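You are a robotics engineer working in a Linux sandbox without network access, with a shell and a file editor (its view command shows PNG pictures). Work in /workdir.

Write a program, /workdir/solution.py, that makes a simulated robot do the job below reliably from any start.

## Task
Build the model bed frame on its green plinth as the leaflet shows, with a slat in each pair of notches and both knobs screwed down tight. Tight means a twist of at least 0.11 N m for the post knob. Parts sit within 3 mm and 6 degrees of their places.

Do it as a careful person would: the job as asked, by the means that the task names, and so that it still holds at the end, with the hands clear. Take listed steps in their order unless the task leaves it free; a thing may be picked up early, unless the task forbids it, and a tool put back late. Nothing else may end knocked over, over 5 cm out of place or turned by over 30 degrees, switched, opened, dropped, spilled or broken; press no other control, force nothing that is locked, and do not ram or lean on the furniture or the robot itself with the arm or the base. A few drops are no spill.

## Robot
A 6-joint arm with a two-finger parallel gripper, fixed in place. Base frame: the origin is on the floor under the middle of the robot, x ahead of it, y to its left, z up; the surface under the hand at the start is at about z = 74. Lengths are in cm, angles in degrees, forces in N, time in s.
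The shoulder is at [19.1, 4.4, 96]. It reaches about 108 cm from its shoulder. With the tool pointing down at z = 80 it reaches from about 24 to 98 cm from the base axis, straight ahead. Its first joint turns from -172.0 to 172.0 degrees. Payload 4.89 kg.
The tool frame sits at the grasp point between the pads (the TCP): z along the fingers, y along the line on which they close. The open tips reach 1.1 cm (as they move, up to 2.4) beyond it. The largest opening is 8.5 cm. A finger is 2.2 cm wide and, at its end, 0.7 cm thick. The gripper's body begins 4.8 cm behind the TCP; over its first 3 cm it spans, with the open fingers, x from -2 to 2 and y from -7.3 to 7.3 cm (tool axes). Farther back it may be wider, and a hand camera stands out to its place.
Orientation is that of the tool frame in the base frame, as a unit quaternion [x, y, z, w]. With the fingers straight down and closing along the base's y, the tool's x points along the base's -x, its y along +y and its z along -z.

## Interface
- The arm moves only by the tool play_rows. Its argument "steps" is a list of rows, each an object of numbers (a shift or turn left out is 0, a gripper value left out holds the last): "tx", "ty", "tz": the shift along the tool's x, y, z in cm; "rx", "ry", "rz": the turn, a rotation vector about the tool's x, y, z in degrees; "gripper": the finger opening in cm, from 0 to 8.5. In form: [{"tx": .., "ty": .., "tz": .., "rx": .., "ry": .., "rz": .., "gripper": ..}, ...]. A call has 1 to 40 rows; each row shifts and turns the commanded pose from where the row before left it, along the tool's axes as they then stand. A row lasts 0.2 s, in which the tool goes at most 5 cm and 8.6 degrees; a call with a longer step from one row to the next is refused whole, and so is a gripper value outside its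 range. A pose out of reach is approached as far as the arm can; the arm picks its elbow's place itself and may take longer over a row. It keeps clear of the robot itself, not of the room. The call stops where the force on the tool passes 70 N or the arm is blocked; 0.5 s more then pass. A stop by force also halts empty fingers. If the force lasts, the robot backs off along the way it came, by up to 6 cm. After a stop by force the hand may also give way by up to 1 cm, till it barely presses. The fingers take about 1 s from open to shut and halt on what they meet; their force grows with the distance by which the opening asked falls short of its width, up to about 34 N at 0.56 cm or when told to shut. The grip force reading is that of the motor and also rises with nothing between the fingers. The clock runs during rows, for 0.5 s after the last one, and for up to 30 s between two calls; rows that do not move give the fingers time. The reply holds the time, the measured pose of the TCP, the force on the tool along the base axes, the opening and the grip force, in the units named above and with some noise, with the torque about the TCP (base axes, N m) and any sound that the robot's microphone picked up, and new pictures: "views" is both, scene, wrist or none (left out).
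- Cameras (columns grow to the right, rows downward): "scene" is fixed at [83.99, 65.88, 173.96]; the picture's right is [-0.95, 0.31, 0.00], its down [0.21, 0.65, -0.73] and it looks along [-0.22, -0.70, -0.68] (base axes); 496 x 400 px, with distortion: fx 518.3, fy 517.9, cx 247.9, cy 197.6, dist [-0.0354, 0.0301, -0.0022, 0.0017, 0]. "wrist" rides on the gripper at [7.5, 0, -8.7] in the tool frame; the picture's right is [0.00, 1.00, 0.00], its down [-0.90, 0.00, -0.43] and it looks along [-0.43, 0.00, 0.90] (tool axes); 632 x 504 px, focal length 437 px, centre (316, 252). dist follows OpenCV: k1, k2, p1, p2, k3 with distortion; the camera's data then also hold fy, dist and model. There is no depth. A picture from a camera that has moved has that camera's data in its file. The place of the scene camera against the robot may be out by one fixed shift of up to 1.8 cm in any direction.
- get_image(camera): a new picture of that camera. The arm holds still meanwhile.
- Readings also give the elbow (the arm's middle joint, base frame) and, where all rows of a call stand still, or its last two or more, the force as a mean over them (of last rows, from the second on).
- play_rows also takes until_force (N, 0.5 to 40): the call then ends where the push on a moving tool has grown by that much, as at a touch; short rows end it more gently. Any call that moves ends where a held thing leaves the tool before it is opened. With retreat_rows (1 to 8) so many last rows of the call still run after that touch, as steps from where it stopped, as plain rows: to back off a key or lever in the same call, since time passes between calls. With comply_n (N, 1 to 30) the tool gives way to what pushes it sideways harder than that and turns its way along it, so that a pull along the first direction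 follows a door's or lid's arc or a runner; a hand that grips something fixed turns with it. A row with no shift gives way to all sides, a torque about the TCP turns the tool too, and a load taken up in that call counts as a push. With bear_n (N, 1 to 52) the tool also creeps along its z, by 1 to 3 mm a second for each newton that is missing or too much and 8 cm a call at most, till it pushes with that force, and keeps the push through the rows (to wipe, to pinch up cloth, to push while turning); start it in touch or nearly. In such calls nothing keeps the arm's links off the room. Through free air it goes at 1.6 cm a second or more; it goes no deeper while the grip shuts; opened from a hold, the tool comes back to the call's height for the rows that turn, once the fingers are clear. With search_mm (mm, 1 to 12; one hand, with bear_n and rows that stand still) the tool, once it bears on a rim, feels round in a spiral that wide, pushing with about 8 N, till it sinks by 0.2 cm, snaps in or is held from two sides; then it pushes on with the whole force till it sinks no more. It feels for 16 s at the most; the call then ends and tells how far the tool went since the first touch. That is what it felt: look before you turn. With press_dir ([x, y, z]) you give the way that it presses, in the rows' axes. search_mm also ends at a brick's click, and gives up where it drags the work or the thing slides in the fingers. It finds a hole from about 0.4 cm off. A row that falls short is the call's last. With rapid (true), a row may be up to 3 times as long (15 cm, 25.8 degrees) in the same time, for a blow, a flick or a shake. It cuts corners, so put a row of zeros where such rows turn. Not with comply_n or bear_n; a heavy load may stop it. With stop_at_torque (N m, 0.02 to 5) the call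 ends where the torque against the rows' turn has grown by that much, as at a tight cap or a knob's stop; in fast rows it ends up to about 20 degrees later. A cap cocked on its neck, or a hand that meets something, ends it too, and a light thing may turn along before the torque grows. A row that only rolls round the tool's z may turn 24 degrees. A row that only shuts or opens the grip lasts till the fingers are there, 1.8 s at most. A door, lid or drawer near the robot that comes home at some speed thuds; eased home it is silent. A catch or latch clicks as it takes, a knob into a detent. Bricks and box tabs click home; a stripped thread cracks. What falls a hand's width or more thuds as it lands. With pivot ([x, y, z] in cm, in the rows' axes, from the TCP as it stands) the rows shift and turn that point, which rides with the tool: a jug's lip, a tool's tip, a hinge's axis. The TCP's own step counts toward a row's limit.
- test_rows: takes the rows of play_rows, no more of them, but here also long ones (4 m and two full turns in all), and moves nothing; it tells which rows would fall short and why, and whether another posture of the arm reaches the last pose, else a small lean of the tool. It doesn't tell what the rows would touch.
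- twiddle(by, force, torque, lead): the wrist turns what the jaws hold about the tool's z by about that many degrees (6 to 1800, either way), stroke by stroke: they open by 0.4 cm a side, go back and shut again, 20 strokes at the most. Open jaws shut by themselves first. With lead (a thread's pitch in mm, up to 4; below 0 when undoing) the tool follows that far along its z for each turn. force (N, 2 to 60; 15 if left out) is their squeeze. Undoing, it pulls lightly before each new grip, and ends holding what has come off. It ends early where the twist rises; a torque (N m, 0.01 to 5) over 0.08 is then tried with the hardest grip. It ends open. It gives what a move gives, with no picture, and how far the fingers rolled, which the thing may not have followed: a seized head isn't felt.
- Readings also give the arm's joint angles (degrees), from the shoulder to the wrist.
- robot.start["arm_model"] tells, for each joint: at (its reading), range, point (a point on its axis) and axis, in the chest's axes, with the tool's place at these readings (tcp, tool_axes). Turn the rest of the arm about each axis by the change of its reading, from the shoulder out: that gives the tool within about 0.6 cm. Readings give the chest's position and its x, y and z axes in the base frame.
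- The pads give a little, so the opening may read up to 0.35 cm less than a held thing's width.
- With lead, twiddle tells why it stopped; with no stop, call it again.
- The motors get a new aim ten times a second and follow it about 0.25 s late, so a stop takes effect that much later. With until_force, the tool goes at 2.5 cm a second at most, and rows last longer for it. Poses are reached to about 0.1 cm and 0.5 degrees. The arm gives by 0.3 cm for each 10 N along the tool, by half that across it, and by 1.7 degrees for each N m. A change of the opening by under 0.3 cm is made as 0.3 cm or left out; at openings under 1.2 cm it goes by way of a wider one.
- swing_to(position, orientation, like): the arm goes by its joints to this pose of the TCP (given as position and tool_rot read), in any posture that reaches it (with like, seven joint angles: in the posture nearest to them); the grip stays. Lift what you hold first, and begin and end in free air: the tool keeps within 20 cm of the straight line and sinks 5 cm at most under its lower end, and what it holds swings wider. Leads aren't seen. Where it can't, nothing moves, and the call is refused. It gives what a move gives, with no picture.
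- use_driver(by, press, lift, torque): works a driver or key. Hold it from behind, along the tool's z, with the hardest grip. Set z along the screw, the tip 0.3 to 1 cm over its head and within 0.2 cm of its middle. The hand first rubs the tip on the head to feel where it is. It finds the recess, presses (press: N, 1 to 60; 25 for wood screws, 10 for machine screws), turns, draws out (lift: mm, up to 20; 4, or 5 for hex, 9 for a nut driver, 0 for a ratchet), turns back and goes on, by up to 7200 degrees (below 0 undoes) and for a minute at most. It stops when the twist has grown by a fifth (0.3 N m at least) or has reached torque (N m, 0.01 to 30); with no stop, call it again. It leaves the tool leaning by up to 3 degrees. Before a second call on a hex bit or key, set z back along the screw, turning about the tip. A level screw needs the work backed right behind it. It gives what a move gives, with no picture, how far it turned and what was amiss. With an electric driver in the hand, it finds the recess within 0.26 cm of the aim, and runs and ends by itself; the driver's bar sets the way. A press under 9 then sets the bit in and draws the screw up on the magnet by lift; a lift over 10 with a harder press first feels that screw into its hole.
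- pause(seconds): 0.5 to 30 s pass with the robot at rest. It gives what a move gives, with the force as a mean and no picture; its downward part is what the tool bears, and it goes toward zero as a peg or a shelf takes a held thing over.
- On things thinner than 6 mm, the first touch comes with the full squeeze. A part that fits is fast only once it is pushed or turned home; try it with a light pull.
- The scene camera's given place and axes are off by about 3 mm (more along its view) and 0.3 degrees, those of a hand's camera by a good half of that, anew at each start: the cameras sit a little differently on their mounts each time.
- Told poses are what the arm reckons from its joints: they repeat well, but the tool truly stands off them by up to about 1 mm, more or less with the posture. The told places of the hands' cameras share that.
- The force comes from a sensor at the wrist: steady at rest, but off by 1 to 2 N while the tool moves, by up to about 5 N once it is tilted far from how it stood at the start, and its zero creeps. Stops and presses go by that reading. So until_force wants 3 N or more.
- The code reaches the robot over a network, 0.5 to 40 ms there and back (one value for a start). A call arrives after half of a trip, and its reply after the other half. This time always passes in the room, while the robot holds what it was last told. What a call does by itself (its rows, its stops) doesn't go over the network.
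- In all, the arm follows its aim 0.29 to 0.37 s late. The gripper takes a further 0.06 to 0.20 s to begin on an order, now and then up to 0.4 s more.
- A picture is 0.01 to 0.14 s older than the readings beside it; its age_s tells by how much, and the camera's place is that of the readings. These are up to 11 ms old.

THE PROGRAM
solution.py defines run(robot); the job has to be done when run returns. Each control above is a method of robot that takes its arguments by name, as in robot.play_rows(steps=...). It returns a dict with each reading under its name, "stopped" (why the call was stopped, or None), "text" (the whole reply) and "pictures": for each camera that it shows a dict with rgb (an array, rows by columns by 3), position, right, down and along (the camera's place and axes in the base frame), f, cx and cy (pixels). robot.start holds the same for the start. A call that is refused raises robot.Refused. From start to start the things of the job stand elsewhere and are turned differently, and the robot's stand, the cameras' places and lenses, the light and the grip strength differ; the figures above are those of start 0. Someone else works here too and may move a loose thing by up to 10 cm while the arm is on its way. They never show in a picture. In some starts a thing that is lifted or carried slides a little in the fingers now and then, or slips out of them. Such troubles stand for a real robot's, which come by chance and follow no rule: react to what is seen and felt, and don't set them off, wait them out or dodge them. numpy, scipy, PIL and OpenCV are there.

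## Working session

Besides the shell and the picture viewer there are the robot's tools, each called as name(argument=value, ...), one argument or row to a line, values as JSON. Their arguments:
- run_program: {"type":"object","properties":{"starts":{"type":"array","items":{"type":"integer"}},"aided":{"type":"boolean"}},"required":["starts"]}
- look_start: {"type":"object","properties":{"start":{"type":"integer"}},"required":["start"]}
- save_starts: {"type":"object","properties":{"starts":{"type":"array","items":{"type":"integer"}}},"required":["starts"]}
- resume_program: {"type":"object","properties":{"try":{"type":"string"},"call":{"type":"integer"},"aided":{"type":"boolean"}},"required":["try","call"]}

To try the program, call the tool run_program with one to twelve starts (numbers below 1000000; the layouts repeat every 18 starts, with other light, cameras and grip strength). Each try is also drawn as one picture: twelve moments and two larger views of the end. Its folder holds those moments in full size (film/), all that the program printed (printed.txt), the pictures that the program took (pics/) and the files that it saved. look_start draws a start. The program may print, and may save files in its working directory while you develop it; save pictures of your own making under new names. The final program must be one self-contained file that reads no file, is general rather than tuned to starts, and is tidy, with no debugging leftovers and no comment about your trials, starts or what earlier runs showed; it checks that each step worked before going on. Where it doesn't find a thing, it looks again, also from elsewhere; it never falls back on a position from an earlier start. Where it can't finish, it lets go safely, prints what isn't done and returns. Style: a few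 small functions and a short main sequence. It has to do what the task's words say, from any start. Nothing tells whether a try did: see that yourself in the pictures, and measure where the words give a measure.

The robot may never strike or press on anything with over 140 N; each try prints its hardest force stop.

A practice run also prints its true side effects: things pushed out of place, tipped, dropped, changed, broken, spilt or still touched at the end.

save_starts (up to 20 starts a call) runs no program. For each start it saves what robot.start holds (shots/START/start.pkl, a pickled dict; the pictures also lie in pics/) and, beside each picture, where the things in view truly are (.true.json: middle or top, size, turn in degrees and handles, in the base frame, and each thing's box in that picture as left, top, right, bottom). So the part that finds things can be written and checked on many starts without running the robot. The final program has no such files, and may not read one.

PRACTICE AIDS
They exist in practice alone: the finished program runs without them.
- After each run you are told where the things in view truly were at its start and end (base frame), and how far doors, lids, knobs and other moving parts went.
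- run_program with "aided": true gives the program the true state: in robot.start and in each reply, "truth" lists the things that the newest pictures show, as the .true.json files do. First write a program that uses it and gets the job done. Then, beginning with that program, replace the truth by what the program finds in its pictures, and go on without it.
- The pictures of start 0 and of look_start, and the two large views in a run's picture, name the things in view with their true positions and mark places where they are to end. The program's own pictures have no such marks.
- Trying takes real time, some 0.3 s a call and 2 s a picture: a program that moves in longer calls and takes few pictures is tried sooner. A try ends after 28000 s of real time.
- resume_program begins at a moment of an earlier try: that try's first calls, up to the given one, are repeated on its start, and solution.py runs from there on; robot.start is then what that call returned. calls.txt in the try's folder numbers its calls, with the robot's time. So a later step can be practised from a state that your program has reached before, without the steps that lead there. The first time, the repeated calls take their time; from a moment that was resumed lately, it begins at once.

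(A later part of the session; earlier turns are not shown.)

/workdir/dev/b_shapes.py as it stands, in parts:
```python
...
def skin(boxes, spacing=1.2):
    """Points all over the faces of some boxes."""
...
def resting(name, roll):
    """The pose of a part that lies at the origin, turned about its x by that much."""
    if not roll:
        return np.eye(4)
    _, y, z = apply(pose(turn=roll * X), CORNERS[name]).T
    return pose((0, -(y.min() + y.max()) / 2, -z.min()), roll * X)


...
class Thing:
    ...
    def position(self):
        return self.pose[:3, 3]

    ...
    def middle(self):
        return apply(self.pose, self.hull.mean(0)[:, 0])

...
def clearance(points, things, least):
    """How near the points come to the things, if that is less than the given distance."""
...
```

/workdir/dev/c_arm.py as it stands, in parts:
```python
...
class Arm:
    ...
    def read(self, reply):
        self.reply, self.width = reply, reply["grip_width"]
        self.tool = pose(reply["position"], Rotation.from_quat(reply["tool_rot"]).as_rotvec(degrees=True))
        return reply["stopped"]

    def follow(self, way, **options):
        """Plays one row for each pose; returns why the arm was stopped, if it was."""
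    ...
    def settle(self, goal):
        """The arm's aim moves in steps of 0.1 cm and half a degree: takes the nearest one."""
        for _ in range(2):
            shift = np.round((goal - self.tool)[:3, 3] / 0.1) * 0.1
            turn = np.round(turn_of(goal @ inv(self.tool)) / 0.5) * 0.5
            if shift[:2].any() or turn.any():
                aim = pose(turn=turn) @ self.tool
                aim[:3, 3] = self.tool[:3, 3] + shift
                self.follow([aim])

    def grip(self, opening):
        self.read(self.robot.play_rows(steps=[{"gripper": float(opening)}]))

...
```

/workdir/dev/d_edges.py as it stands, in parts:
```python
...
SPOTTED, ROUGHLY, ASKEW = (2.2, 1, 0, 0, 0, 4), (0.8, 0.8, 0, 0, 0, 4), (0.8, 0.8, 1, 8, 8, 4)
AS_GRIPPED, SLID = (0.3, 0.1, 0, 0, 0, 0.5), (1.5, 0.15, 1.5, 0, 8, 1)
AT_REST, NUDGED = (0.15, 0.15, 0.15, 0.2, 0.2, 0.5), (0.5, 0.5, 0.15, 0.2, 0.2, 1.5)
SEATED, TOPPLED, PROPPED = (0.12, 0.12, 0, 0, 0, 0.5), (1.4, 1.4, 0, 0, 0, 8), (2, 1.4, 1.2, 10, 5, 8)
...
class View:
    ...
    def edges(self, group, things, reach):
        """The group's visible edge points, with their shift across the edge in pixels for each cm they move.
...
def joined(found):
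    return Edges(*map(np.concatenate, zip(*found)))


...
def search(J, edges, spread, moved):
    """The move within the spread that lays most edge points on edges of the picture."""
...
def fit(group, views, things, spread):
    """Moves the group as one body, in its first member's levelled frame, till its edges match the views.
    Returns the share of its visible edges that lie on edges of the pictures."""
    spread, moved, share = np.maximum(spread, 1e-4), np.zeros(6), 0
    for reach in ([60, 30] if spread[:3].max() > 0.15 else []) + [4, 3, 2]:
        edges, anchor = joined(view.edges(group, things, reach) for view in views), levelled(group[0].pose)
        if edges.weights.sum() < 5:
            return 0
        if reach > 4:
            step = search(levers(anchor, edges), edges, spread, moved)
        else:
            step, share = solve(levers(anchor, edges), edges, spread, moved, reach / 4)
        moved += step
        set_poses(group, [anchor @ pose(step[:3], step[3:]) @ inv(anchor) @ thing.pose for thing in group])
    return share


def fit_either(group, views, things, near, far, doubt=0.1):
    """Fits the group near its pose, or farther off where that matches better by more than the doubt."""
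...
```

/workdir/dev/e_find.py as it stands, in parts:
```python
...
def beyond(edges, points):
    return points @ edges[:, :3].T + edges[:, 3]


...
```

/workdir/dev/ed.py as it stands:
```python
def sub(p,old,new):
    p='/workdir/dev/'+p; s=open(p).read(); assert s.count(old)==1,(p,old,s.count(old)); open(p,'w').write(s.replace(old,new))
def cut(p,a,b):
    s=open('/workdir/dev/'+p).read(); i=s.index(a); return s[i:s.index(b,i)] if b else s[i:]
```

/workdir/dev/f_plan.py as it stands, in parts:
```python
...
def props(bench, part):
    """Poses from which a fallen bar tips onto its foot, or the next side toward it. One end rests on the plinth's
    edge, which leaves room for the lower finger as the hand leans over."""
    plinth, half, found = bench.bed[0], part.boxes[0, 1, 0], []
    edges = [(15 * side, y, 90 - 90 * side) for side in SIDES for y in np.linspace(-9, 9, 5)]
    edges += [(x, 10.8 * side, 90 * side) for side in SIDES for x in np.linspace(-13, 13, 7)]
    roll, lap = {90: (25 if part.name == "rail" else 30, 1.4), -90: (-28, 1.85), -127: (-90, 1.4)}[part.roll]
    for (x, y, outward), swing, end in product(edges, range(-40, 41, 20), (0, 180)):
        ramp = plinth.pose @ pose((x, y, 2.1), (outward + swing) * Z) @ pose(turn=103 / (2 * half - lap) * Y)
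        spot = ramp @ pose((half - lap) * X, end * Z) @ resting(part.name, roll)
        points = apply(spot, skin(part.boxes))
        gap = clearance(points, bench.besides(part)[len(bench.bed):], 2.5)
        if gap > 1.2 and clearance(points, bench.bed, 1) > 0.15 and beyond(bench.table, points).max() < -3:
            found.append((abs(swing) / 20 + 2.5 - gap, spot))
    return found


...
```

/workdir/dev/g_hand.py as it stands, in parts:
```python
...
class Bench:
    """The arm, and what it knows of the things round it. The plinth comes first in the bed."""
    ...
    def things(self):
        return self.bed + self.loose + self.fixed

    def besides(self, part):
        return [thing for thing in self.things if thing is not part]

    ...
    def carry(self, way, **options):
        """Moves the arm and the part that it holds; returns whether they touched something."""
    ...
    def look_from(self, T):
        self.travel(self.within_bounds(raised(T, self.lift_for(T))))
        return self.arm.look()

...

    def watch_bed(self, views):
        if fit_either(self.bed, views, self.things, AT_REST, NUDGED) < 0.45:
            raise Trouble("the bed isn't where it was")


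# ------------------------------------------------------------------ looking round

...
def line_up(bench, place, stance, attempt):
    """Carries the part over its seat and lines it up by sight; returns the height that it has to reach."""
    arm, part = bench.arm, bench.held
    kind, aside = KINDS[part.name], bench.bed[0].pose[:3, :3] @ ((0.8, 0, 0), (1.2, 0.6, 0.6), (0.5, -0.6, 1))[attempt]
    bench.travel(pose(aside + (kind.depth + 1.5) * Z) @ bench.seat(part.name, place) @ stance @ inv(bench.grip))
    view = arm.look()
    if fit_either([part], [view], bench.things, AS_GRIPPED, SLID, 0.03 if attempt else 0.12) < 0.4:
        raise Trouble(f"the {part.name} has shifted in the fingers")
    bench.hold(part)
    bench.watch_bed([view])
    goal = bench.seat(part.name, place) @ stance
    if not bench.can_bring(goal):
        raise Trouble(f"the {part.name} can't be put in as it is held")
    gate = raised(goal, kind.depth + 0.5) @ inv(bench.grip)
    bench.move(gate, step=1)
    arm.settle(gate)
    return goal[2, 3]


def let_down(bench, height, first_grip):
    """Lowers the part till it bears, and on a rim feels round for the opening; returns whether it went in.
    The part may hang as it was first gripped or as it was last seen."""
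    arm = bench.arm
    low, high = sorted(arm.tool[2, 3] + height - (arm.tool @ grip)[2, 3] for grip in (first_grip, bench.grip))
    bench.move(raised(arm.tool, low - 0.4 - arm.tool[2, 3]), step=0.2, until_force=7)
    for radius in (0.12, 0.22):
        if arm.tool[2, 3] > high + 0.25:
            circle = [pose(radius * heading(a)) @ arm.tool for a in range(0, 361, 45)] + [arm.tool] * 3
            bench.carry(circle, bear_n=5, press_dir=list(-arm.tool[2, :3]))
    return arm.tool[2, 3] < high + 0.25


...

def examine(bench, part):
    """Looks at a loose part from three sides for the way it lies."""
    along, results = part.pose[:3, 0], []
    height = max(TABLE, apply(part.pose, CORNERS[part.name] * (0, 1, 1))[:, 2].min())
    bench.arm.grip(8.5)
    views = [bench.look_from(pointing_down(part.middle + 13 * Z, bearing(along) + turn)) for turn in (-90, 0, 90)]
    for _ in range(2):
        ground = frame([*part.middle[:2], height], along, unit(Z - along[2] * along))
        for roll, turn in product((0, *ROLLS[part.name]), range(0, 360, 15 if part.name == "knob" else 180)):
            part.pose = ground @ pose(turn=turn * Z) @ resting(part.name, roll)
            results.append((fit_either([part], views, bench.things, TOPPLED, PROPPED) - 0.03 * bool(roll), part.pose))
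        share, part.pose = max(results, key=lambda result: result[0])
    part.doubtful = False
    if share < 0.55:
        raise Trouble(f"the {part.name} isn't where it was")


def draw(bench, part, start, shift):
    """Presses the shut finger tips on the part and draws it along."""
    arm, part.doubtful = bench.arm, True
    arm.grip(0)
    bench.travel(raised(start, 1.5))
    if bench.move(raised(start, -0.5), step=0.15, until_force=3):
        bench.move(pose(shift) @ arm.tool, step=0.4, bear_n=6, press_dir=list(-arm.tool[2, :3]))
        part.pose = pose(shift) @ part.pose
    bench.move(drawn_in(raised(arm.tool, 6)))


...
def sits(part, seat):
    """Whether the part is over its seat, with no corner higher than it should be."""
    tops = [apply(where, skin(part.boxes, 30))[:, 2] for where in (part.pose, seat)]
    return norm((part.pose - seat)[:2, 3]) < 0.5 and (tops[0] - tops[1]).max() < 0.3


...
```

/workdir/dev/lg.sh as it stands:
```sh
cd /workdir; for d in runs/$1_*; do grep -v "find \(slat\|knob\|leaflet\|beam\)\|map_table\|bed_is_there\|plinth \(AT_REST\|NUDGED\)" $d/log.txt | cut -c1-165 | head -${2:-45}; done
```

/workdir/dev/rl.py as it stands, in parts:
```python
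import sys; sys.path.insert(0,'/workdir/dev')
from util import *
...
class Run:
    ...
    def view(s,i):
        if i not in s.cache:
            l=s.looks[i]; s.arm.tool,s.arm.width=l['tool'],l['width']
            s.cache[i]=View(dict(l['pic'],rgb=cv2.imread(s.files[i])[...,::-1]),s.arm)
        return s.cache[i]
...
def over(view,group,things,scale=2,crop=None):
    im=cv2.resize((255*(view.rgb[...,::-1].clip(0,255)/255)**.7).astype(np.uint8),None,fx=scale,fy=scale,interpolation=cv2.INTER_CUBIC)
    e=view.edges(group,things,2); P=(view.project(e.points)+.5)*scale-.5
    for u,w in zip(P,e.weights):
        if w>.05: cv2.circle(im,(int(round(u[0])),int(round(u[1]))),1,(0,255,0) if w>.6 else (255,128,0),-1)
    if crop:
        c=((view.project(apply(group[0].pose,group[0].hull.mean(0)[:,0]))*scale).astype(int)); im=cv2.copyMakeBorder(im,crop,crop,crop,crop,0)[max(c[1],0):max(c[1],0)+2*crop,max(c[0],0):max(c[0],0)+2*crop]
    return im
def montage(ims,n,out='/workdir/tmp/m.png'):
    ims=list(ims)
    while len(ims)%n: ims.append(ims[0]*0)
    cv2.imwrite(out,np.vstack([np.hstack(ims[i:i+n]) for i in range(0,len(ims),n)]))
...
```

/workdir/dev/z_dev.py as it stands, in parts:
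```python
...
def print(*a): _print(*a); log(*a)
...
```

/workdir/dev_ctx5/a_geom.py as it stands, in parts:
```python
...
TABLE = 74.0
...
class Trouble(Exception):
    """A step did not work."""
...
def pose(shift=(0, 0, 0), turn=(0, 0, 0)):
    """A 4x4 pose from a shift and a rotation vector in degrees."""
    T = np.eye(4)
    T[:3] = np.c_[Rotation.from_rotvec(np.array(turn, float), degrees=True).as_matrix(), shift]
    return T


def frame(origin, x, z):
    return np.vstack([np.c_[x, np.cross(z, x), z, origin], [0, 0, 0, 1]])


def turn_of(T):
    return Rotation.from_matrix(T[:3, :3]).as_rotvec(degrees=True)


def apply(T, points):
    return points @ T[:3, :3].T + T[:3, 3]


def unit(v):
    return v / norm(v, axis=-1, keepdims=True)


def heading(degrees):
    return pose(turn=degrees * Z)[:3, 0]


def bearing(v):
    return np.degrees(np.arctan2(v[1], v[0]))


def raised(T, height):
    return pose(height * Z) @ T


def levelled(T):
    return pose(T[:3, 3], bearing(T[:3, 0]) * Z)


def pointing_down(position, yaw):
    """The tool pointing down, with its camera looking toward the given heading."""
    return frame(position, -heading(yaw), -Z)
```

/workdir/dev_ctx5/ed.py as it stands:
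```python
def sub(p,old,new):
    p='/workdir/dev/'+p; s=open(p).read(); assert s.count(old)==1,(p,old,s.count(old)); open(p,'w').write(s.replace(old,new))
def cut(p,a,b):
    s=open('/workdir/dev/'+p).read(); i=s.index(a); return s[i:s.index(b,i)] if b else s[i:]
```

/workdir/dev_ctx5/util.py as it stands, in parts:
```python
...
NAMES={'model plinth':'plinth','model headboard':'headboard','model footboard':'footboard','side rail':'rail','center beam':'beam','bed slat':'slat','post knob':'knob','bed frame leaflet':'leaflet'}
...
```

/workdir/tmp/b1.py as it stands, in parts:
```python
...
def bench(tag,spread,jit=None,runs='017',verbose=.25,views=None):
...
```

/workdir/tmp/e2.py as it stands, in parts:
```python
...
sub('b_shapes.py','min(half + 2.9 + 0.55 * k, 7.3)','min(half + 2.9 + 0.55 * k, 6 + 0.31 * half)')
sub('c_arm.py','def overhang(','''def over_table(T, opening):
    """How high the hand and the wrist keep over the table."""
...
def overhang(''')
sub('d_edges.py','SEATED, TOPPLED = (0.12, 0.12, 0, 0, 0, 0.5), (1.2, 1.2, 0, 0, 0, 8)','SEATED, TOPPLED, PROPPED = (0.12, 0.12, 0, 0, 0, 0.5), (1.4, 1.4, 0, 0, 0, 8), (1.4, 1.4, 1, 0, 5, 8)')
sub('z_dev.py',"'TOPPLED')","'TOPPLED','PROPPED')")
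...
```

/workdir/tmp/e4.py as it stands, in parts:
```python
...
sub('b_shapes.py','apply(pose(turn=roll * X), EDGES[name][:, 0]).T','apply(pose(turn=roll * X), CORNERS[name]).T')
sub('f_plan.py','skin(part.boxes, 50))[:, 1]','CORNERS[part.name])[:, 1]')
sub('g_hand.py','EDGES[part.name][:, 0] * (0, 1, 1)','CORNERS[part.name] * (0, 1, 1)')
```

View /workdir/tmp/m.png

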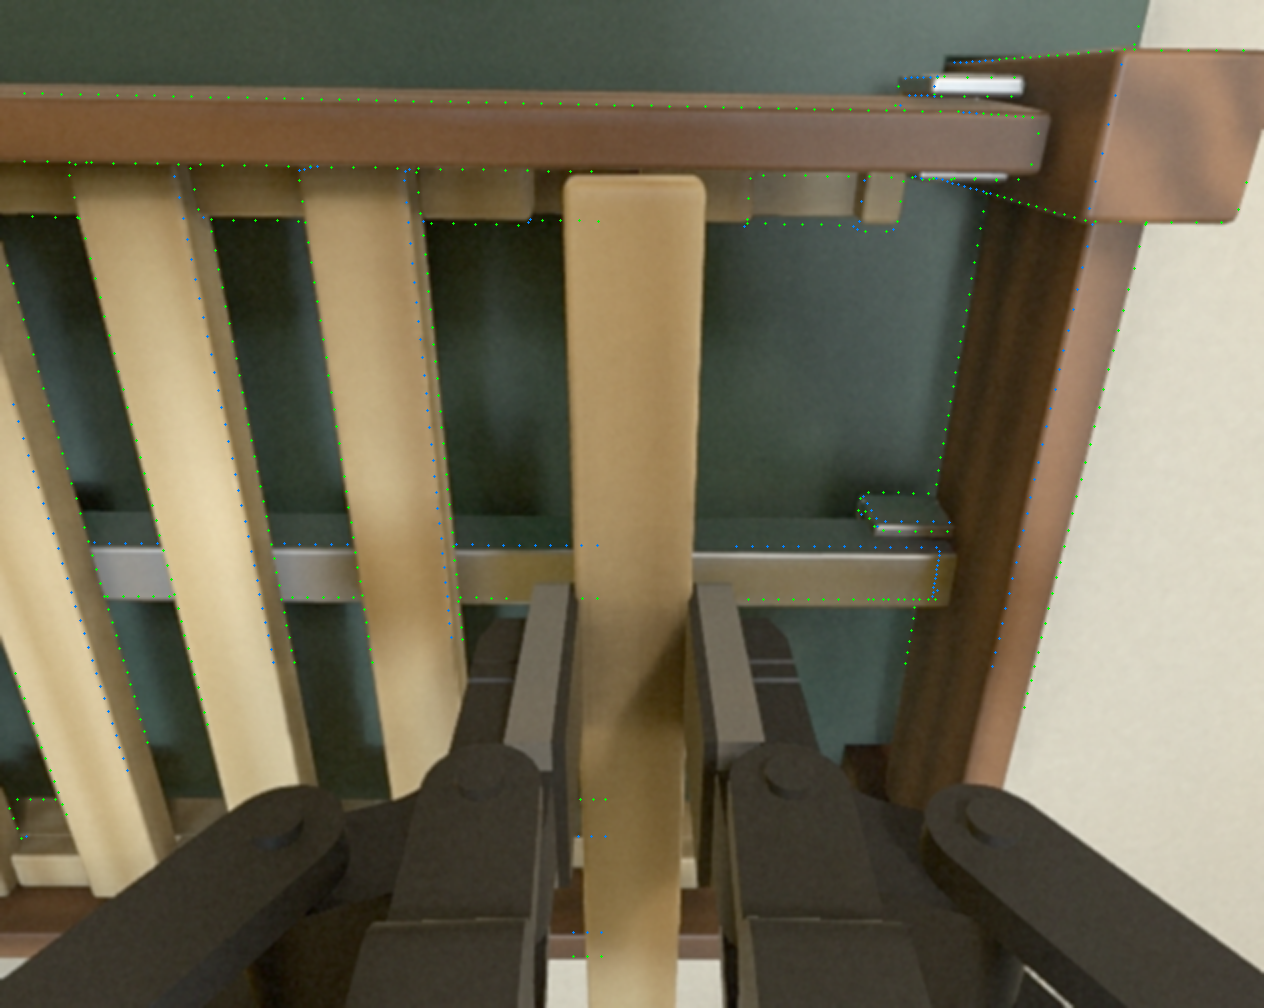

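```bash
cd /workdir; cat > tmp/e.py <<'E'
import sys; sys.path.insert(0,'/workdir/dev')
from ed import *
sub('a_geom.py','''def levelled(T):
    return pose(T[:3, 3], bearing(T[:3, 0]) * Z)
''','''def nudged(T, shift, turn):
    """The pose, shifted and turned about its own origin, both in the base's axes."""
    return pose(T[:3, 3] + shift, turn) @ pose(-T[:3, 3]) @ T


def levelled(T, height):
    return pose((*T[:2, 3], height), bearing(T[:3, 0]) * Z)
''')
sub('c_arm.py','''                aim = pose(turn=turn) @ self.tool
                aim[:3, 3] = self.tool[:3, 3] + shift
                self.follow([aim])
''','''                self.follow([nudged(self.tool, shift, turn)])
''')
sub('d_edges.py','''        edges, anchor = joined(view.edges(group, things, reach) for view in views), levelled(group[0].pose)
''','''        edges = joined(view.edges(group, things, reach) for view in views)
        anchor = levelled(group[0].pose, group[0].position[2])
''')
sub('g_hand.py','''    def watch_bed(self, views):
''','''    def watch_bed(self, views):
        """Fits the bed to the views, starting with all its parts level and at their heights."""
        plinth = self.bed[0].pose
        for thing in self.bed:
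            thing.pose = levelled(plinth, TABLE) @ levelled(inv(plinth) @ thing.pose, thing.place[2, 3])
''')
sub('g_hand.py','''    for radius in (0.12, 0.22):
        if arm.tool[2, 3] > high + 0.25:
            circle = [pose(radius * heading(a)) @ arm.tool for a in range(0, 361, 45)] + [arm.tool] * 3
            bench.carry(circle, bear_n=5, press_dir=list(-arm.tool[2, :3]))
''','''    for radius, twist in ((0.12, 0), (0, 1.2), (0.22, 0)):
        if arm.tool[2, 3] > high + 0.25:
            circle = [nudged(arm.tool, radius * way, twist * way[1] * Z) for way in map(heading, range(0, 361, 45))]
            bench.carry(circle + [arm.tool] * 3, bear_n=5, press_dir=list(-arm.tool[2, :3]))
''')
E
./py tmp/e.py; grep -n "levelled" dev/*.py | cut -c1-120; cat > tmp/a.py <<'E'
import sys; sys.path.insert(0,'/workdir/dev')
from rl import *
for s in sys.argv[1:]:
    r=Run(f'043_start{s}'); out=[]
    for k,f in enumerate(r.fits):
        if 'confirm' in f['why'] and f['kind']=='AT_REST':
            th=r.things(k); b=Bench.__new__(Bench); b.bed=[th[i] for i in f['group']]; b.loose=[t for t in th if t not in b.bed]; b.fixed=[]
            k2=[j for j in range(k,len(r.fits)) if r.fits[j]['kind']=='ASKEW'][0]; part=th[r.fits[k2]['group'][0]]
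            name,place=STEPS[len(b.bed)-1]
            if name=='knob': place=raised(place,-THREAD)
            elif len(b.bed) not in (5,8,11): continue
            V=[r.view(i) for i in f['views']]
            b.watch_bed(V); q=fit(b.bed,V,b.things,(0,0,0,0,0,0))
            for t in b.bed: fit([t],V,b.things,SEATED)
            seat=part.pose=b.seat(name,place); q2=fit_either([part],V,b.things,SEATED,ASKEW)
            tops=[apply(w,skin(part.boxes,30))[:,2] for w in (part.pose,seat)]
            out.append('%s q%.2f/%.2f z%.2f t%.2f top%.2f'%(name[0],f['q'],q,b.bed[0].position[2]-74,np.degrees(np.arccos(b.bed[0].pose[2,2])),(tops[0]-tops[1]).max()))
    print(s,' | '.join(out))
E
(./py tmp/a.py 104 106 101 98 96 > tmp/o1 2>&1 &  ./py tmp/a.py 97 99 102 103 105 107 > tmp/o2 2>&1; wait); cat tmp/o1 tmp/o2
```

```text
dev/a_geom.py:67:def levelled(T, height):
dev/d_edges.py:117:    """Moves the group as one body, in its first member's levelled frame, till its edges match the vi
dev/d_edges.py:122:        anchor = levelled(group[0].pose, group[0].position[2])
dev/g_hand.py:91:            thing.pose = levelled(plinth, TABLE) @ levelled(inv(plinth) @ thing.pose, thing.place[2, 3]
104 b q0.83/0.83 z-0.05 t0.07 top0.00 | s q0.84/0.84 z-0.01 t0.14 top0.00 | s q0.85/0.82 z0.04 t0.07 top0.00 | k q0.76/0.80 z-0.02 t0.24 top0.21 | k q0.89/0.90 z-0.05 t0.30 top0.25 | k q0.86/0.86 z-0.02 t0.20 top0.19 | k q0.85/0.87 z0.01 t0.15 top0.16 | k q0.85/0.86 z-0.00 t0.04 top0.13 | k q0.89/0.90 z-0.05 t0.04 top0.16
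106 b q0.78/0.80 z-0.05 t0.16 top-0.03 | s q0.86/0.80 z-0.07 t0.09 top-0.00 | s q0.81/0.83 z-0.07 t0.06 top-0.00 | k q0.77/0.78 z0.01 t0.32 top-0.00 | k q0.84/0.84 z-0.07 t0.25 top-0.00
101 b q0.83/0.83 z-0.03 t0.10 top-0.00 | s q0.84/0.85 z-0.04 t0.29 top0.00 | s q0.88/0.87 z0.02 t0.24 top0.00 | k q0.75/0.73 z0.09 t0.23 top-0.00 | k q0.83/0.85 z0.01 t0.06 top0.00
98 b q0.79/0.82 z-0.01 t0.07 top-0.00 | s q0.91/0.92 z-0.02 t0.15 top-0.00 | s q0.90/0.90 z-0.03 t0.07 top0.00 | k q0.85/0.85 z-0.09 t0.11 top0.00 | k q0.82/0.81 z-0.18 t0.06 top0.00
96 b q0.80/0.81 z-0.03 t0.06 top-0.00 | s q0.90/0.90 z0.02 t0.10 top0.00 | s q0.83/0.83 z0.03 t0.09 top0.00 | k q0.86/0.85 z0.01 t0.27 top0.14 | k q0.89/0.88 z0.02 t0.19 top0.12
97 b q0.79/0.80 z-0.02 t0.05 top0.00 | s q0.86/0.87 z0.01 t0.13 top-0.00 | s q0.89/0.90 z-0.01 t0.18 top0.00 | k q0.88/0.89 z-0.08 t0.19 top0.11 | k q0.85/0.86 z-0.02 t0.16 top0.00
99 b q0.76/0.64 z-0.05 t0.09 top0.13 | s q0.80/0.74 z0.02 t0.24 top0.00 | s q0.81/0.83 z0.08 t0.09 top0.00 | k q0.85/0.82 z0.12 t0.04 top-0.00 | k q0.82/0.83 z0.07 t0.04 top0.00
102 b q0.87/0.88 z-0.00 t0.10 top-0.00 | s q0.84/0.84 z0.01 t0.11 top-0.00 | s q0.90/0.89 z-0.01 t0.10 top-0.00 | k q0.83/0.83 z0.02 t0.16 top0.00 | k q0.83/0.86 z0.00 t0.06 top0.00
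103 b q0.79/0.78 z-0.02 t0.05 top-0.00 | s q0.85/0.84 z-0.00 t0.11 top0.00 | s q0.88/0.88 z0.01 t0.07 top0.00 | k q0.77/0.76 z0.04 t0.31 top0.00 | k q0.82/0.81 z0.06 t0.15 top0.00
105 b q0.80/0.74 z-0.01 t0.17 top-0.00 | s q0.87/0.82 z-0.01 t0.34 top0.00 | s q0.92/0.88 z0.02 t0.18 top0.00 | k q0.87/0.82 z-0.03 t0.31 top0.15 | k q0.92/0.90 z-0.04 t0.17 top0.13
107 b q0.80/0.76 z-0.01 t0.15 top0.00 | s q0.88/0.86 z0.02 t0.18 top0.00 | s q0.87/0.86 z0.06 t0.22 top0.00 | k q0.88/0.86 z-0.00 t0.18 top0.15 | k q0.90/0.88 z-0.01 t0.17 top0.00
```

```bash
cd /workdir; cat > tmp/e.py <<'E'
import sys; sys.path.insert(0,'/workdir/dev')
from ed import *
sub('g_hand.py','(tops[0] - tops[1]).max() < 0.3','(tops[0] - tops[1]).max() < 0.35')
E
./py tmp/e.py; grep -l "props" tmp/*.py; ./py dev/scen.py 043_start100 530 1
```

```text
tmp/e2.py
tmp/k2.py
tmp/k3.py
tmp/t1.py
tmp/t3.py
4 10 CompletedProcess(args=['sh', 'dev/mk.sh', 'dev/z_dev.py', 'tmp/y_state.py'], returncode=0, stdout='1276 solution.py\n', stderr='')
```

resume_program(
  try="043_start100",
  call=160,
  aided=true,
)

```text
start 100: the program ran to its end; ended at 916 s after 106 calls; force stops 0; side effects: bd rail1 is still touched; picture: runs/047_start100/film.png
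truly, at the start (base frame, cm): model plinth middle [71.0, -24.1, 74.9], turned -36.0 degrees; model headboard middle [95.2, 10.5, 80.8], turned -53.0 degrees; model footboard middle [61.9, -43.5, 77.6], turned 59.0 degrees; side rail middle [78.3, -3.8, 75.5], turned 135.0 degrees; side rail middle [100.3, -10.0, 75.5], turned 121.0 degrees; center beam middle [50.5, -12.4, 74.8], turned -139.0 degrees; bed slat middle [49.3, -29.5, 74.4], turned -146.0 degrees; bed slat middle [52.2, -57.7, 74.4], turned -124.0 degrees; bed slat middle [40.4, -31.9, 74.4], turned -107.0 degrees; bed slat middle [55.5, -46.8, 74.4], turned -138.0 degrees; bed slat middle [62.4, -59.4, 74.4], turned -135.0 degrees; bed slat middle [35.7, -45.4, 74.4], turned 74.0 degrees; post knob middle [81.5, 5.8, 75.4], turned -171.0 degrees; post knob middle [105.8, -2.3, 75.4], turned 35.0 degrees
truly, at the end (base frame, cm): model plinth middle [71.0, -24.1, 74.9], turned -36.0 degrees; model headboard middle [61.5, -17.2, 81.8], turned -36.0 degrees; model footboard middle [80.6, -31.0, 78.6], turned 144.0 degrees; side rail middle [66.7, -30.2, 79.5], turned -36.0 degrees; side rail middle [75.9, -17.5, 85.5], turned 144.0 degrees; center beam middle [50.5, -12.4, 74.8], turned -139.0 degrees; bed slat middle [49.3, -29.5, 74.4], turned -146.0 degrees; bed slat middle [52.2, -57.7, 74.4], turned -124.0 degrees; bed slat middle [40.4, -31.9, 74.4], turned -107.0 degrees; bed slat middle [55.5, -46.8, 74.4], turned -138.0 degrees; bed slat middle [62.4, -59.4, 74.4], turned -135.0 degrees; bed slat middle [35.7, -45.4, 74.4], turned 74.0 degrees; post knob middle [81.5, 5.8, 75.4], turned -171.0 degrees; post knob middle [105.8, -2.3, 75.4], turned 35.0 degrees; bed frame leaflet middle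 [89.5, -45.7, 87.3], turned -134.0 degrees
Trouble: the rail isn't in the fingers.
Trouble: the bed isn't where it was.
```

```bash
cd /workdir; sh dev/lg.sh 047 40; grep "fit .* plinth" runs/047*/log.txt | tail -4
```

```text
#  646.4    find rail [73.74 -0.38 75.39] 55 -90
   646.4 survey 4 10 [ 93.2 -41.2  27.  112.3]
   646.4 rail
   691.6    examine rail roll -127 [72.29  0.37 76.08] -126 truth [-0.44 -0.59 -0.19] yaw -0.4 tilt 26 {0: 0.59, 90: 0.51, -90: 0.59, -127: 0.64}
#  722.6    fit take rail ROUGHLY v15 q0.56 [-0.1   0.01 -0.02] [-0.  0.  0.] truth [-0.34 -0.6  -0.17] yaw -0.4 tilt 26
#  724.9    fit take rail SEATED v16 q0.46 [-0.02 -0.01  0.01] [ 0. -0. -0.] truth [-0.32 -0.59 -0.18] yaw -0.4 tilt 26
   728.9 Trouble: the rail isn't in the fingers.
#  815.9    fit find_parts rail ASKEW v28 q0.52 [ 0.31 -0.55  0.06] [-4.7 -0.8  0.5] 
#  815.9    find rail [73.55  1.68 74.  ] 55 0
   815.9 survey 4 10 [ 92.8 -41.2  27.2 112.3]
   815.9 rail
   860.4    examine rail roll 0 [73.52  2.2  76.18] -126 truth [ 1.74 -0.02  0.07] yaw -0.5 tilt 8 {0: 0.78, 90: 0.52, -90: 0.52, -127: 0.51}
#  883.2    fit take rail ROUGHLY v32 q0.80 [-0.02 -0.02 -0.  ] [-0.  0. -0.] truth [ 1.76 -0.    0.07] yaw -0.4 tilt 8
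#  885.6    fit take rail SEATED v33 q0.72 [ 0.02 -0.   -0.  ] [ 0. -0.  0.] truth [ 1.74 -0.    0.07] yaw -0.5 tilt 8
#  898.4    fit line_up rail AS_GRIPPED v34 q0.46 [-0.11 -0.    0.  ] [ 0.  -0.   0.2] truth [1.61 0.05 0.63] yaw -0.5 tilt 16
#  898.4    fit line_up rail SLID v34 q0.58 [ 0.02 -0.01  1.17] [ 0.  -5.8  0.2] truth [ 1.56  0.06 -0.69] yaw -0.4 tilt 16
   907.7    WIGGLE -0.07
   910.8    WIGGLE -0.00
   913.8    WIGGLE -0.02
   913.8    down 2.99 NOT IN
#  916.4    fit line_up rail AS_GRIPPED v35 q0.41 [ 0.02 -0.   -0.  ] [0.  0.  0.2] truth [ 1.09 -0.02 -0.1 ] yaw -0.4 tilt 29
#  916.4    fit line_up rail SLID v35 q0.41 [-0.62 -0.   -0.08] [ 0.  -5.1  0.1] truth [ 1.85 -0.02 -0.19] yaw -0.3 tilt 29
   916.4 Trouble: the bed isn't where it was.
   916.4 real 488 s cpu 160
#  898.4    fit line_up plinth AT_REST v34 q0.97 [ 0.03  0.02 -0.  ] [-0. -0. -0.] 
#  898.4    fit line_up plinth NUDGED v34 q0.96 [ 0.03  0.02 -0.  ] [-0.  -0.  -0.1] 
#  916.4    fit line_up plinth AT_REST v35 q0.42 [ 0. -0. -0.] [-0. -0. -0.] 
#  916.4    fit line_up plinth NUDGED v35 q0.43 [ 0.01  0.01 -0.  ] [-0.  -0.  -0.1] 
```

```bash
cd /workdir; cat > tmp/a.py <<'E'
import sys; sys.path.insert(0,'/workdir/dev')
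from rl import *
r=Run('047_start100'); ims=[]
for tt in (691.6,860.4):
    ks=[k for k,f in enumerate(r.fits) if 'examine' in f['why'] and abs(r.looks[f['views'][-1]]['time']-tt)<1]
    k=max(ks,key=lambda k:r.fits[k]['q']); f=r.fits[k]; th=r.things(k); p=th[f['group'][0]]; p.pose=f['after']
    print(f['q'],turn_of(inv(levelled(p.pose,0))@p.pose),[t for t in r.looks[f['views'][0]]['truth'] if t['name']=='side rail'][-1])
    ims+=[over(r.view(v),[p],th,1) for v in f['views']]
montage(ims,3)
E
./py tmp/a.py
```

```text
0.6391555145025166 [-134.753   -2.363   -5.684] {'name': 'side rail', 'centre': [72.8, 0.6, 76.6], 'size': [22.8, 1.7, 3.0], 'yaw': -126.0, 'tilt': 26, 'foot_top_z': [73.9, 79.3]}
0.7813215797165829 [-6.35  -4.902 -0.272] {'name': 'side rail', 'centre': [72.5, 0.8, 76.4], 'size': [22.8, 1.7, 3.0], 'yaw': -126.0, 'tilt': 8, 'foot_top_z': [73.9, 79.0]}
```

View /workdir/tmp/m.png

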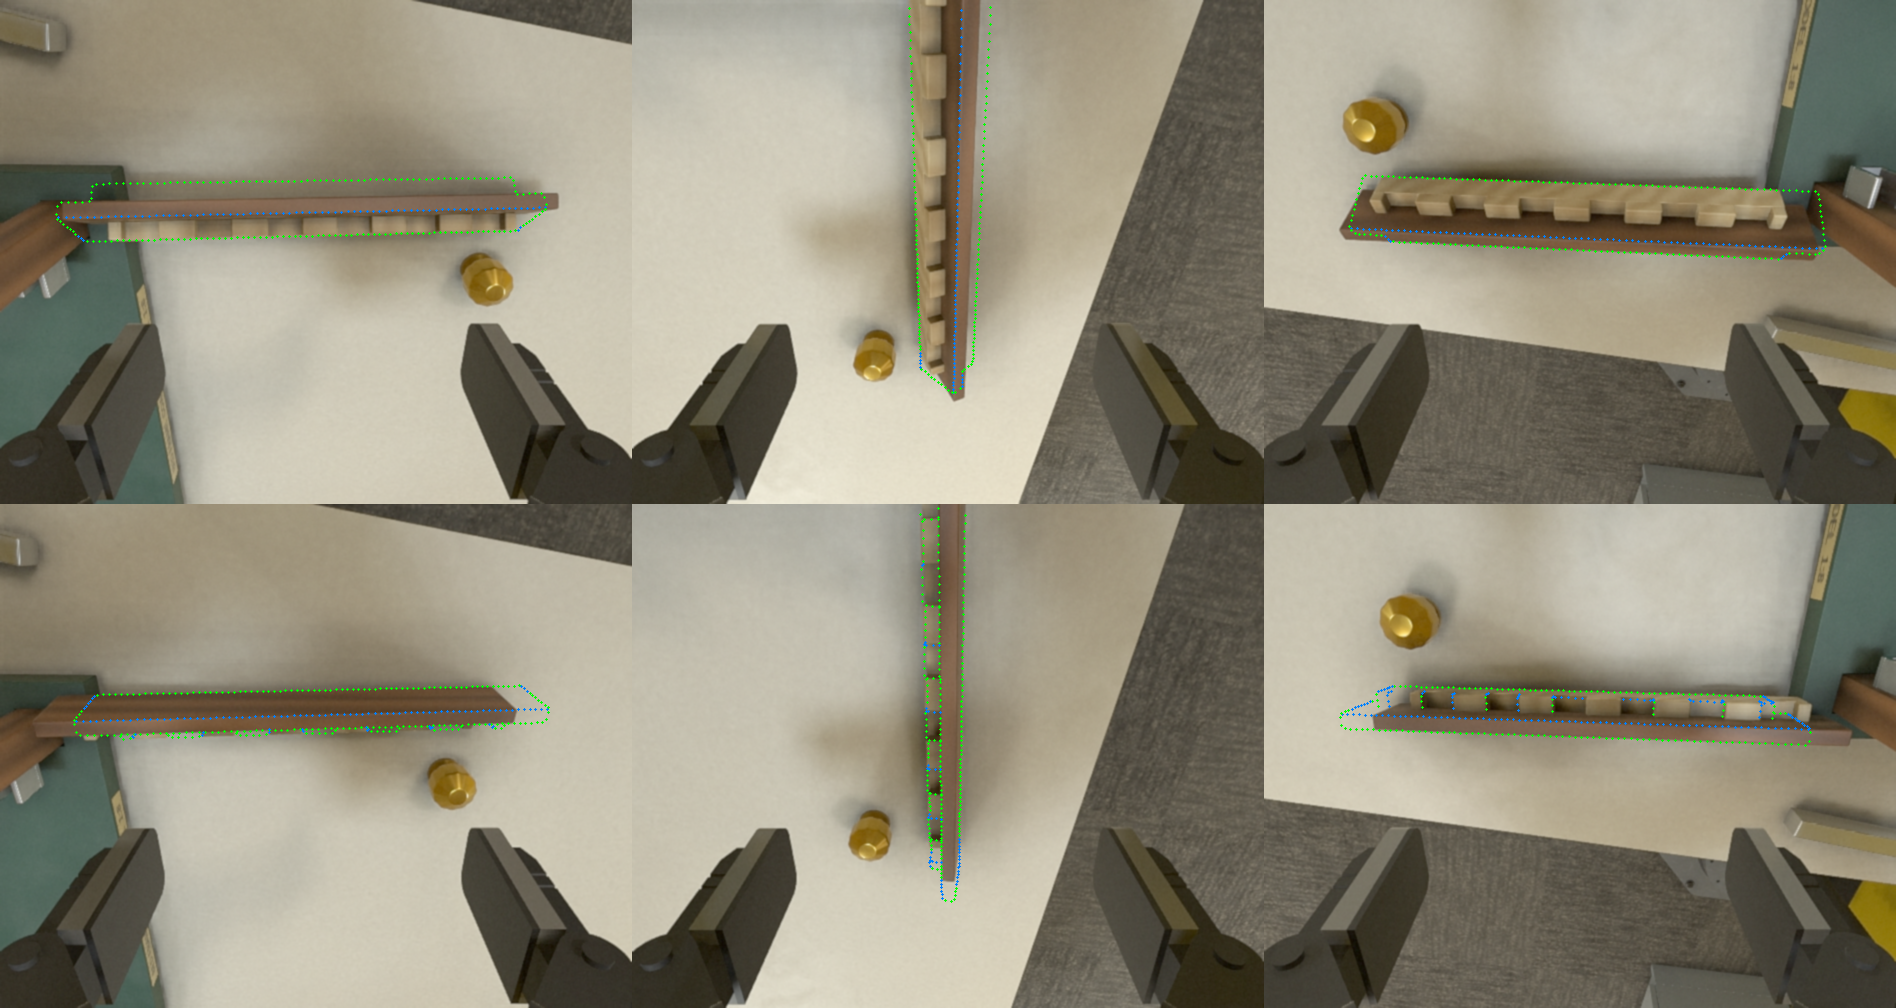

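```bash
cd /workdir; cat > tmp/a.py <<'E'
import glob,re,collections,numpy as np
S=collections.defaultdict(list)
for f in sorted(glob.glob('/workdir/runs/0[34]*/log.txt')):
    L=open(f).read().split('\n')
    for i,l in enumerate(L):
        m=re.search(r'fit line_up (\w+) AS_GRIPPED v\d+ q([\d.]+)',l)
        if m:
            q2=float(re.search(r' q([\d.]+)',L[i+1])[1]); S['hand '+m[1]].append((max(float(m[2]),q2),f[14:26]))
        m=re.search(r'fit take (\w+) (\w+) v\d+ q([\d.]+)',l)
        if m: S['take %s %s'%(m[2],m[1])].append((float(m[3]),f[14:26]))
        m=re.search(r'examine (\w+) roll (\S+).*(\{.*\})',l)
        if m: S['exam '+m[1]].append((max(eval(m[3]).values()),f[14:26]))
for k in sorted(S):
    v=sorted(S[k]); print(k,len(v),'med %.2f'%v[len(v)//2][0],' '.join('%.2f:%s'%(q,n.replace('start','').strip('/l')) for q,n in v[:6]))
E
./py tmp/a.py; cat tmp/k3.py | head -40
```

```text
exam footboard 6 med 0.90 0.86:042_88 0.87:042_86 0.88:042_85 0.90:042_87 0.91:042_84 0.93:042_84
exam headboard 20 med 0.85 0.77:042_89 0.77:042_91 0.77:043_103 0.80:042_90 0.80:043_99 0.82:042_86
exam knob 4 med 0.85 0.73:032_75 0.76:032_75 0.85:032_75 0.92:043_104
exam rail 69 med 0.98 0.61:037_56 0.64:047_100 0.65:031_81 0.78:047_100 0.82:036_56 0.93:035_56
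exam slat 5 med 0.98 0.94:043_106 0.94:043_106 0.98:033_77 0.99:043_98 1.00:033_77
hand beam 12 med 0.97 0.92:043_101 0.94:043_98 0.94:043_98 0.95:043_106 0.97:043_104 0.97:043_107
hand footboard 15 med 0.88 0.81:043_101 0.83:042_84 0.84:043_103 0.85:042_86 0.86:043_107 0.87:043_99
hand headboard 18 med 0.87 0.74:043_96 0.82:043_99 0.85:042_86 0.85:043_100 0.86:042_84 0.86:042_89
hand knob 24 med 0.88 0.75:043_103 0.81:043_102 0.83:043_103 0.84:043_99 0.85:043_104 0.86:032_75
hand rail 42 med 0.92 0.41:047_100 0.58:047_100 0.60:042_85 0.66:042_85 0.69:042_85 0.71:043_101
hand slat 76 med 1.00 0.94:043_97 0.94:043_97 0.95:043_98 0.96:043_97 0.96:043_99 0.97:043_105
take ROUGHLY beam 11 med 0.75 0.65:043_97 0.67:043_98 0.68:043_103 0.68:043_107 0.75:043_101 0.75:043_106
take ROUGHLY footboard 22 med 0.95 0.85:043_96 0.89:042_89 0.91:042_86 0.91:043_99 0.93:042_85 0.93:043_101
take ROUGHLY headboard 20 med 0.94 0.82:043_99 0.83:043_103 0.86:042_85 0.87:042_86 0.90:042_89 0.90:043_96
take ROUGHLY knob 25 med 0.87 0.76:032_75 0.78:032_75 0.80:043_101 0.82:043_103 0.83:032_75 0.84:043_103
take ROUGHLY rail 100 med 0.98 0.56:031_81 0.56:047_100 0.80:037_56 0.80:047_100 0.83:043_107 0.87:043_103
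take ROUGHLY slat 68 med 0.99 0.82:043_103 0.83:043_103 0.87:043_106 0.87:043_107 0.91:043_105 0.92:043_102
take SEATED beam 11 med 0.81 0.60:043_97 0.70:043_101 0.75:043_107 0.78:043_106 0.78:043_98 0.81:043_102
take SEATED footboard 22 med 0.94 0.89:042_84 0.89:042_89 0.91:042_86 0.92:043_103 0.92:043_106 0.92:043_97
take SEATED headboard 20 med 0.93 0.82:042_89 0.85:043_99 0.88:042_86 0.88:043_101 0.89:042_84 0.90:042_90
take SEATED knob 25 med 0.88 0.66:032_75 0.78:043_103 0.80:032_75 0.80:043_101 0.84:043_107 0.86:043_101
take SEATED rail 100 med 0.95 0.09:043_98 0.46:047_100 0.48:031_81 0.72:047_100 0.73:037_56 0.80:042_85
take SEATED slat 68 med 0.98 0.80:043_101 0.84:043_105 0.85:043_106 0.86:043_103 0.86:043_106 0.87:043_103
from rl import *
r0=Run('023_start81'); b=bench_of(r0,len(r0.fits)-1)
part=min((p for p in b.loose if p.name=='rail'),key=lambda p:norm(p.position-(85,-17,74)))
for name,roll,yaw in [('rail',90,-46)]:
    p=Thing(name,pose((84.8,-17.4,74),yaw*Z)@resting(name,roll)); b.loose=[q for q in b.loose if q is not part]+[p]; part=p
    P=props(b,p)
    for c,g in P[:15:2]:
        print((inv(b.bed[0].pose)@g)[:3,3],g[2,:3])
        for cost,pick,gr in grasps(name,roll):
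            if abs(gr[0,2])<.01 and abs(abs(gr[0,3])-6)<.1 and (g@gr)[2,3]>(g@gr@pose())[2,3]-1 and apply(g,gr[:3,3]*X)[2]>g[2,3]:
                T=g@gr; print('   ',gr[:3,3],why(b,p,T,3.5),'hous %.1f'%(wrist(T[:3,3],T[:3,2])[0][:,2].min()-80))
```

```bash
cd /workdir; cat > tmp/e.py <<'E'
import sys; sys.path.insert(0,'/workdir/dev')
from ed import *
sub('g_hand.py',cut('g_hand.py','def examine','def draw('),'''def best_lie(part, starts, views, things):
    """Fits the part from its pose and from each of the other starts; keeps the best and returns its share."""
    results = []
    for part.pose in [part.pose] + starts:
        results.append((fit_either([part], views, things, TOPPLED, PROPPED) - 0.03 * bool(part.roll), part.pose))
    share, part.pose = max(results, key=lambda result: result[0])
    return share


def examine(bench, part):
    """Looks at a loose part from three sides for the way it lies. It may lean on something,
    and a rail looks much the same when shifted by the width of a notch."""
    along, rolls = part.pose[:3, 0], (0, *ROLLS[part.name])
    height = max(TABLE, apply(part.pose, CORNERS[part.name] * (0, 1, 1))[:, 2].min())
    bench.arm.grip(8.5)
    views = [bench.look_from(pointing_down(part.middle + 13 * Z, bearing(along) + turn)) for turn in (-90, 0, 90)]
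    for _ in range(2):
        ground = frame([*part.middle[:2], height], along, unit(Z - along[2] * along))
        starts = [ground @ pose(turn=turn * Z) @ resting(part.name, roll)
                  for roll, turn in product(rolls, range(0, 360, 15 if part.name == "knob" else 180))]
        if best_lie(part, starts, views, bench.things) < 0.75:
            rolls = range(-160, 181, 20)
    part.doubtful = False
    if best_lie(part, [part.pose @ pose(1.7 * side * X) for side in SIDES], views, bench.things) < 0.55:
        raise Trouble(f"the {part.name} isn't where it was")


''')
sub('f_plan.py','''        gap = clearance(points, bench.besides(part)[len(bench.bed):], 2.5)
        if gap > 1.2 and clearance(points, bench.bed, 1) > 0.15 and beyond(bench.table, points).max() < -3:
            found.append((abs(swing) / 20 + 2.5 - gap, spot))
''','''        gap, rim = clearance(points, bench.besides(part)[len(bench.bed):], 2.5), clearance(points, bench.bed[1:], 1.2)
        if gap > 1.2 and rim > 0.15 and clearance(points, [plinth], 1) > 0.15 and beyond(bench.table, points).max() < -4:
            found.append((abs(swing) / 20 + 2.5 - gap + 8 * (1.2 - rim), spot))
''')
sub('d_edges.py','SLID = (0.3, 0.1, 0, 0, 0, 0.5), (1.5, 0.15, 1.5, 0, 8, 1)','SLID = (0.3, 0.1, 0, 0, 0, 0.5), (2, 0.15, 1.5, 0, 8, 1)')
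sub('g_hand.py','0.03 if attempt else 0.12) < 0.4:','0.03 if attempt else 0.12) < 0.5:')
E
./py tmp/e.py; cat > tmp/a.py <<'E'
import sys; sys.path.insert(0,'/workdir/dev')
from rl import *
import time
for name in sys.argv[1:]:
    r=Run(name); seen=set()
    for k,f in enumerate(r.fits):
        if 'examine' in f['why'] and f['views'][0] not in seen:
            seen.add(f['views'][0]); ks=[j for j,g in enumerate(r.fits) if g['views']==f['views']]
            q0=max(r.fits[j]['q'] for j in ks)
            if q0>.88: continue
            th=r.things(k); p=th[f['group'][0]]
            # pose before the examination: the last one found
            j=max(j for j in range(k) if r.fits[j]['views']!=f['views']); 
            cand=[(r.fits[i]['q'],r.fits[i]['after']) for i in range(k) if r.fits[i]['why'][0]=='find' and r.fits[i]['things'][r.fits[i]['group'][0]][0]==p.name and norm(Thing(p.name,r.fits[i]['after']).middle[:2]-p.middle[:2])<.01]
            if cand: p.pose=cand[-1][1]
            class B: pass
            b=B(); b.things=th; b.arm=B(); b.arm.grip=lambda w:0; it=iter(f['views']); b.look_from=lambda T:r.view(next(it))
            t0=time.time()
            try: examine(b,p)
            except Trouble: print('trouble')
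            q=fit([p],[r.view(v) for v in f['views']],th,(0,)*6)
            u=min((u for v in f['views'] for u in r.looks[v]['truth'] if NAMES.get(u['name'])==p.name),key=lambda u:norm(u['centre']-p.middle))
            print(name,p.name,bool(cand),'q %.2f -> %.2f'%(q0,q),(u['centre']-p.middle)@p.pose[:3,:3],'tilt',u['tilt'],'%.0f'%np.degrees(np.arccos(p.pose[2,2])),'%.0f s'%(time.time()-t0))
E
(./py tmp/a.py 047_start100 031_start81 042_start89 > tmp/o1 2>&1 &  ./py tmp/a.py 037_start56 036_start56 032_start75 043_start103 > tmp/o2 2>&1; wait); cat tmp/o1 tmp/o2; grep -A3 "line_up rail AS" runs/042_start85/log.txt | grep -v plinth | cut -c1-140
```

```text
047_start100 rail False q 0.64 -> 0.98 [-0.029  0.058  0.022] tilt 26 26 63 s
047_start100 rail False q 0.78 -> 0.97 [ 0.006 -0.021  0.068] tilt 8 8 28 s
031_start81 rail False q 0.65 -> 0.97 [ 0.013 -0.062  0.009] tilt 25 26 57 s
042_start89 headboard False q 0.77 -> 0.78 [-0.075 -0.016  0.   ] tilt 0 0 61 s
037_start56 rail False q 0.61 -> 0.88 [-0.044  0.037 -0.279] tilt 5 5 55 s
Traceback (most recent call last):
  File "/workdir/tmp/a.py", line 13, in <module>
    j=max(j for j in range(k) if r.fits[j]['views']!=f['views']);
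ValueError: max() iterable argument is empty
#  455.4    fit line_up rail AS_GRIPPED v48 q0.93 [-0.03 -0.06  0.  ] [ 0.  -0.  -0.1] truth [-0.07  0.03 -0.04] yaw 0.1 tilt 0
#  455.4    fit line_up rail SLID v48 q0.90 [ 0.02 -0.06  0.06] [ 0.  -0.4 -0.1] truth [-0.11  0.04 -0.1 ] yaw 0.1 tilt 0
--
#  708.6    fit line_up rail AS_GRIPPED v70 q0.34 [ 0.04 -0.04  0.  ] [ 0.   0.  -0.1] truth [ 0.07  0.11 -0.02] yaw 0.5 tilt 9
#  708.6    fit line_up rail SLID v70 q0.66 [-1.12  0.17 -1.04] [ 0.  -0.6 -0. ] truth [ 1.25 -0.1   1.  ] yaw 0.4 tilt 9
--
#  723.5    fit line_up rail AS_GRIPPED v71 q0.42 [-0.08 -0.15 -0.  ] [ 0.  -0.   0.5] truth [ 1.16 -0.03  0.83] yaw -0.6 tilt 8
#  723.5    fit line_up rail SLID v71 q0.69 [-0.69 -0.2   0.37] [ 0.  -5.4 -0.4] truth [1.94 0.04 0.29] yaw 0.2 tilt 8
--
#  741.3    fit line_up rail AS_GRIPPED v72 q0.41 [-0.06 -0.06 -0.  ] [ 0.  -0.   0.6] truth [1.99 0.13 0.37] yaw 0.4 tilt 16
#  741.3    fit line_up rail SLID v72 q0.60 [-0.02 -0.09  0.23] [-0.  -7.6  0.7] truth [ 2.16  0.16 -0.13] yaw 0.3 tilt 16
--
#  969.8    fit line_up rail AS_GRIPPED v95 q0.93 [ 0.05  0.06 -0.  ] [0. 0. 0.] truth [ 0.06 -0.05  0.03] yaw -0.2 tilt 0
#  969.8    fit line_up rail SLID v95 q0.93 [0.01 0.06 0.01] [ 0.  -0.2  0.1] truth [ 0.1  -0.05  0.02] yaw -0.3 tilt 0
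```

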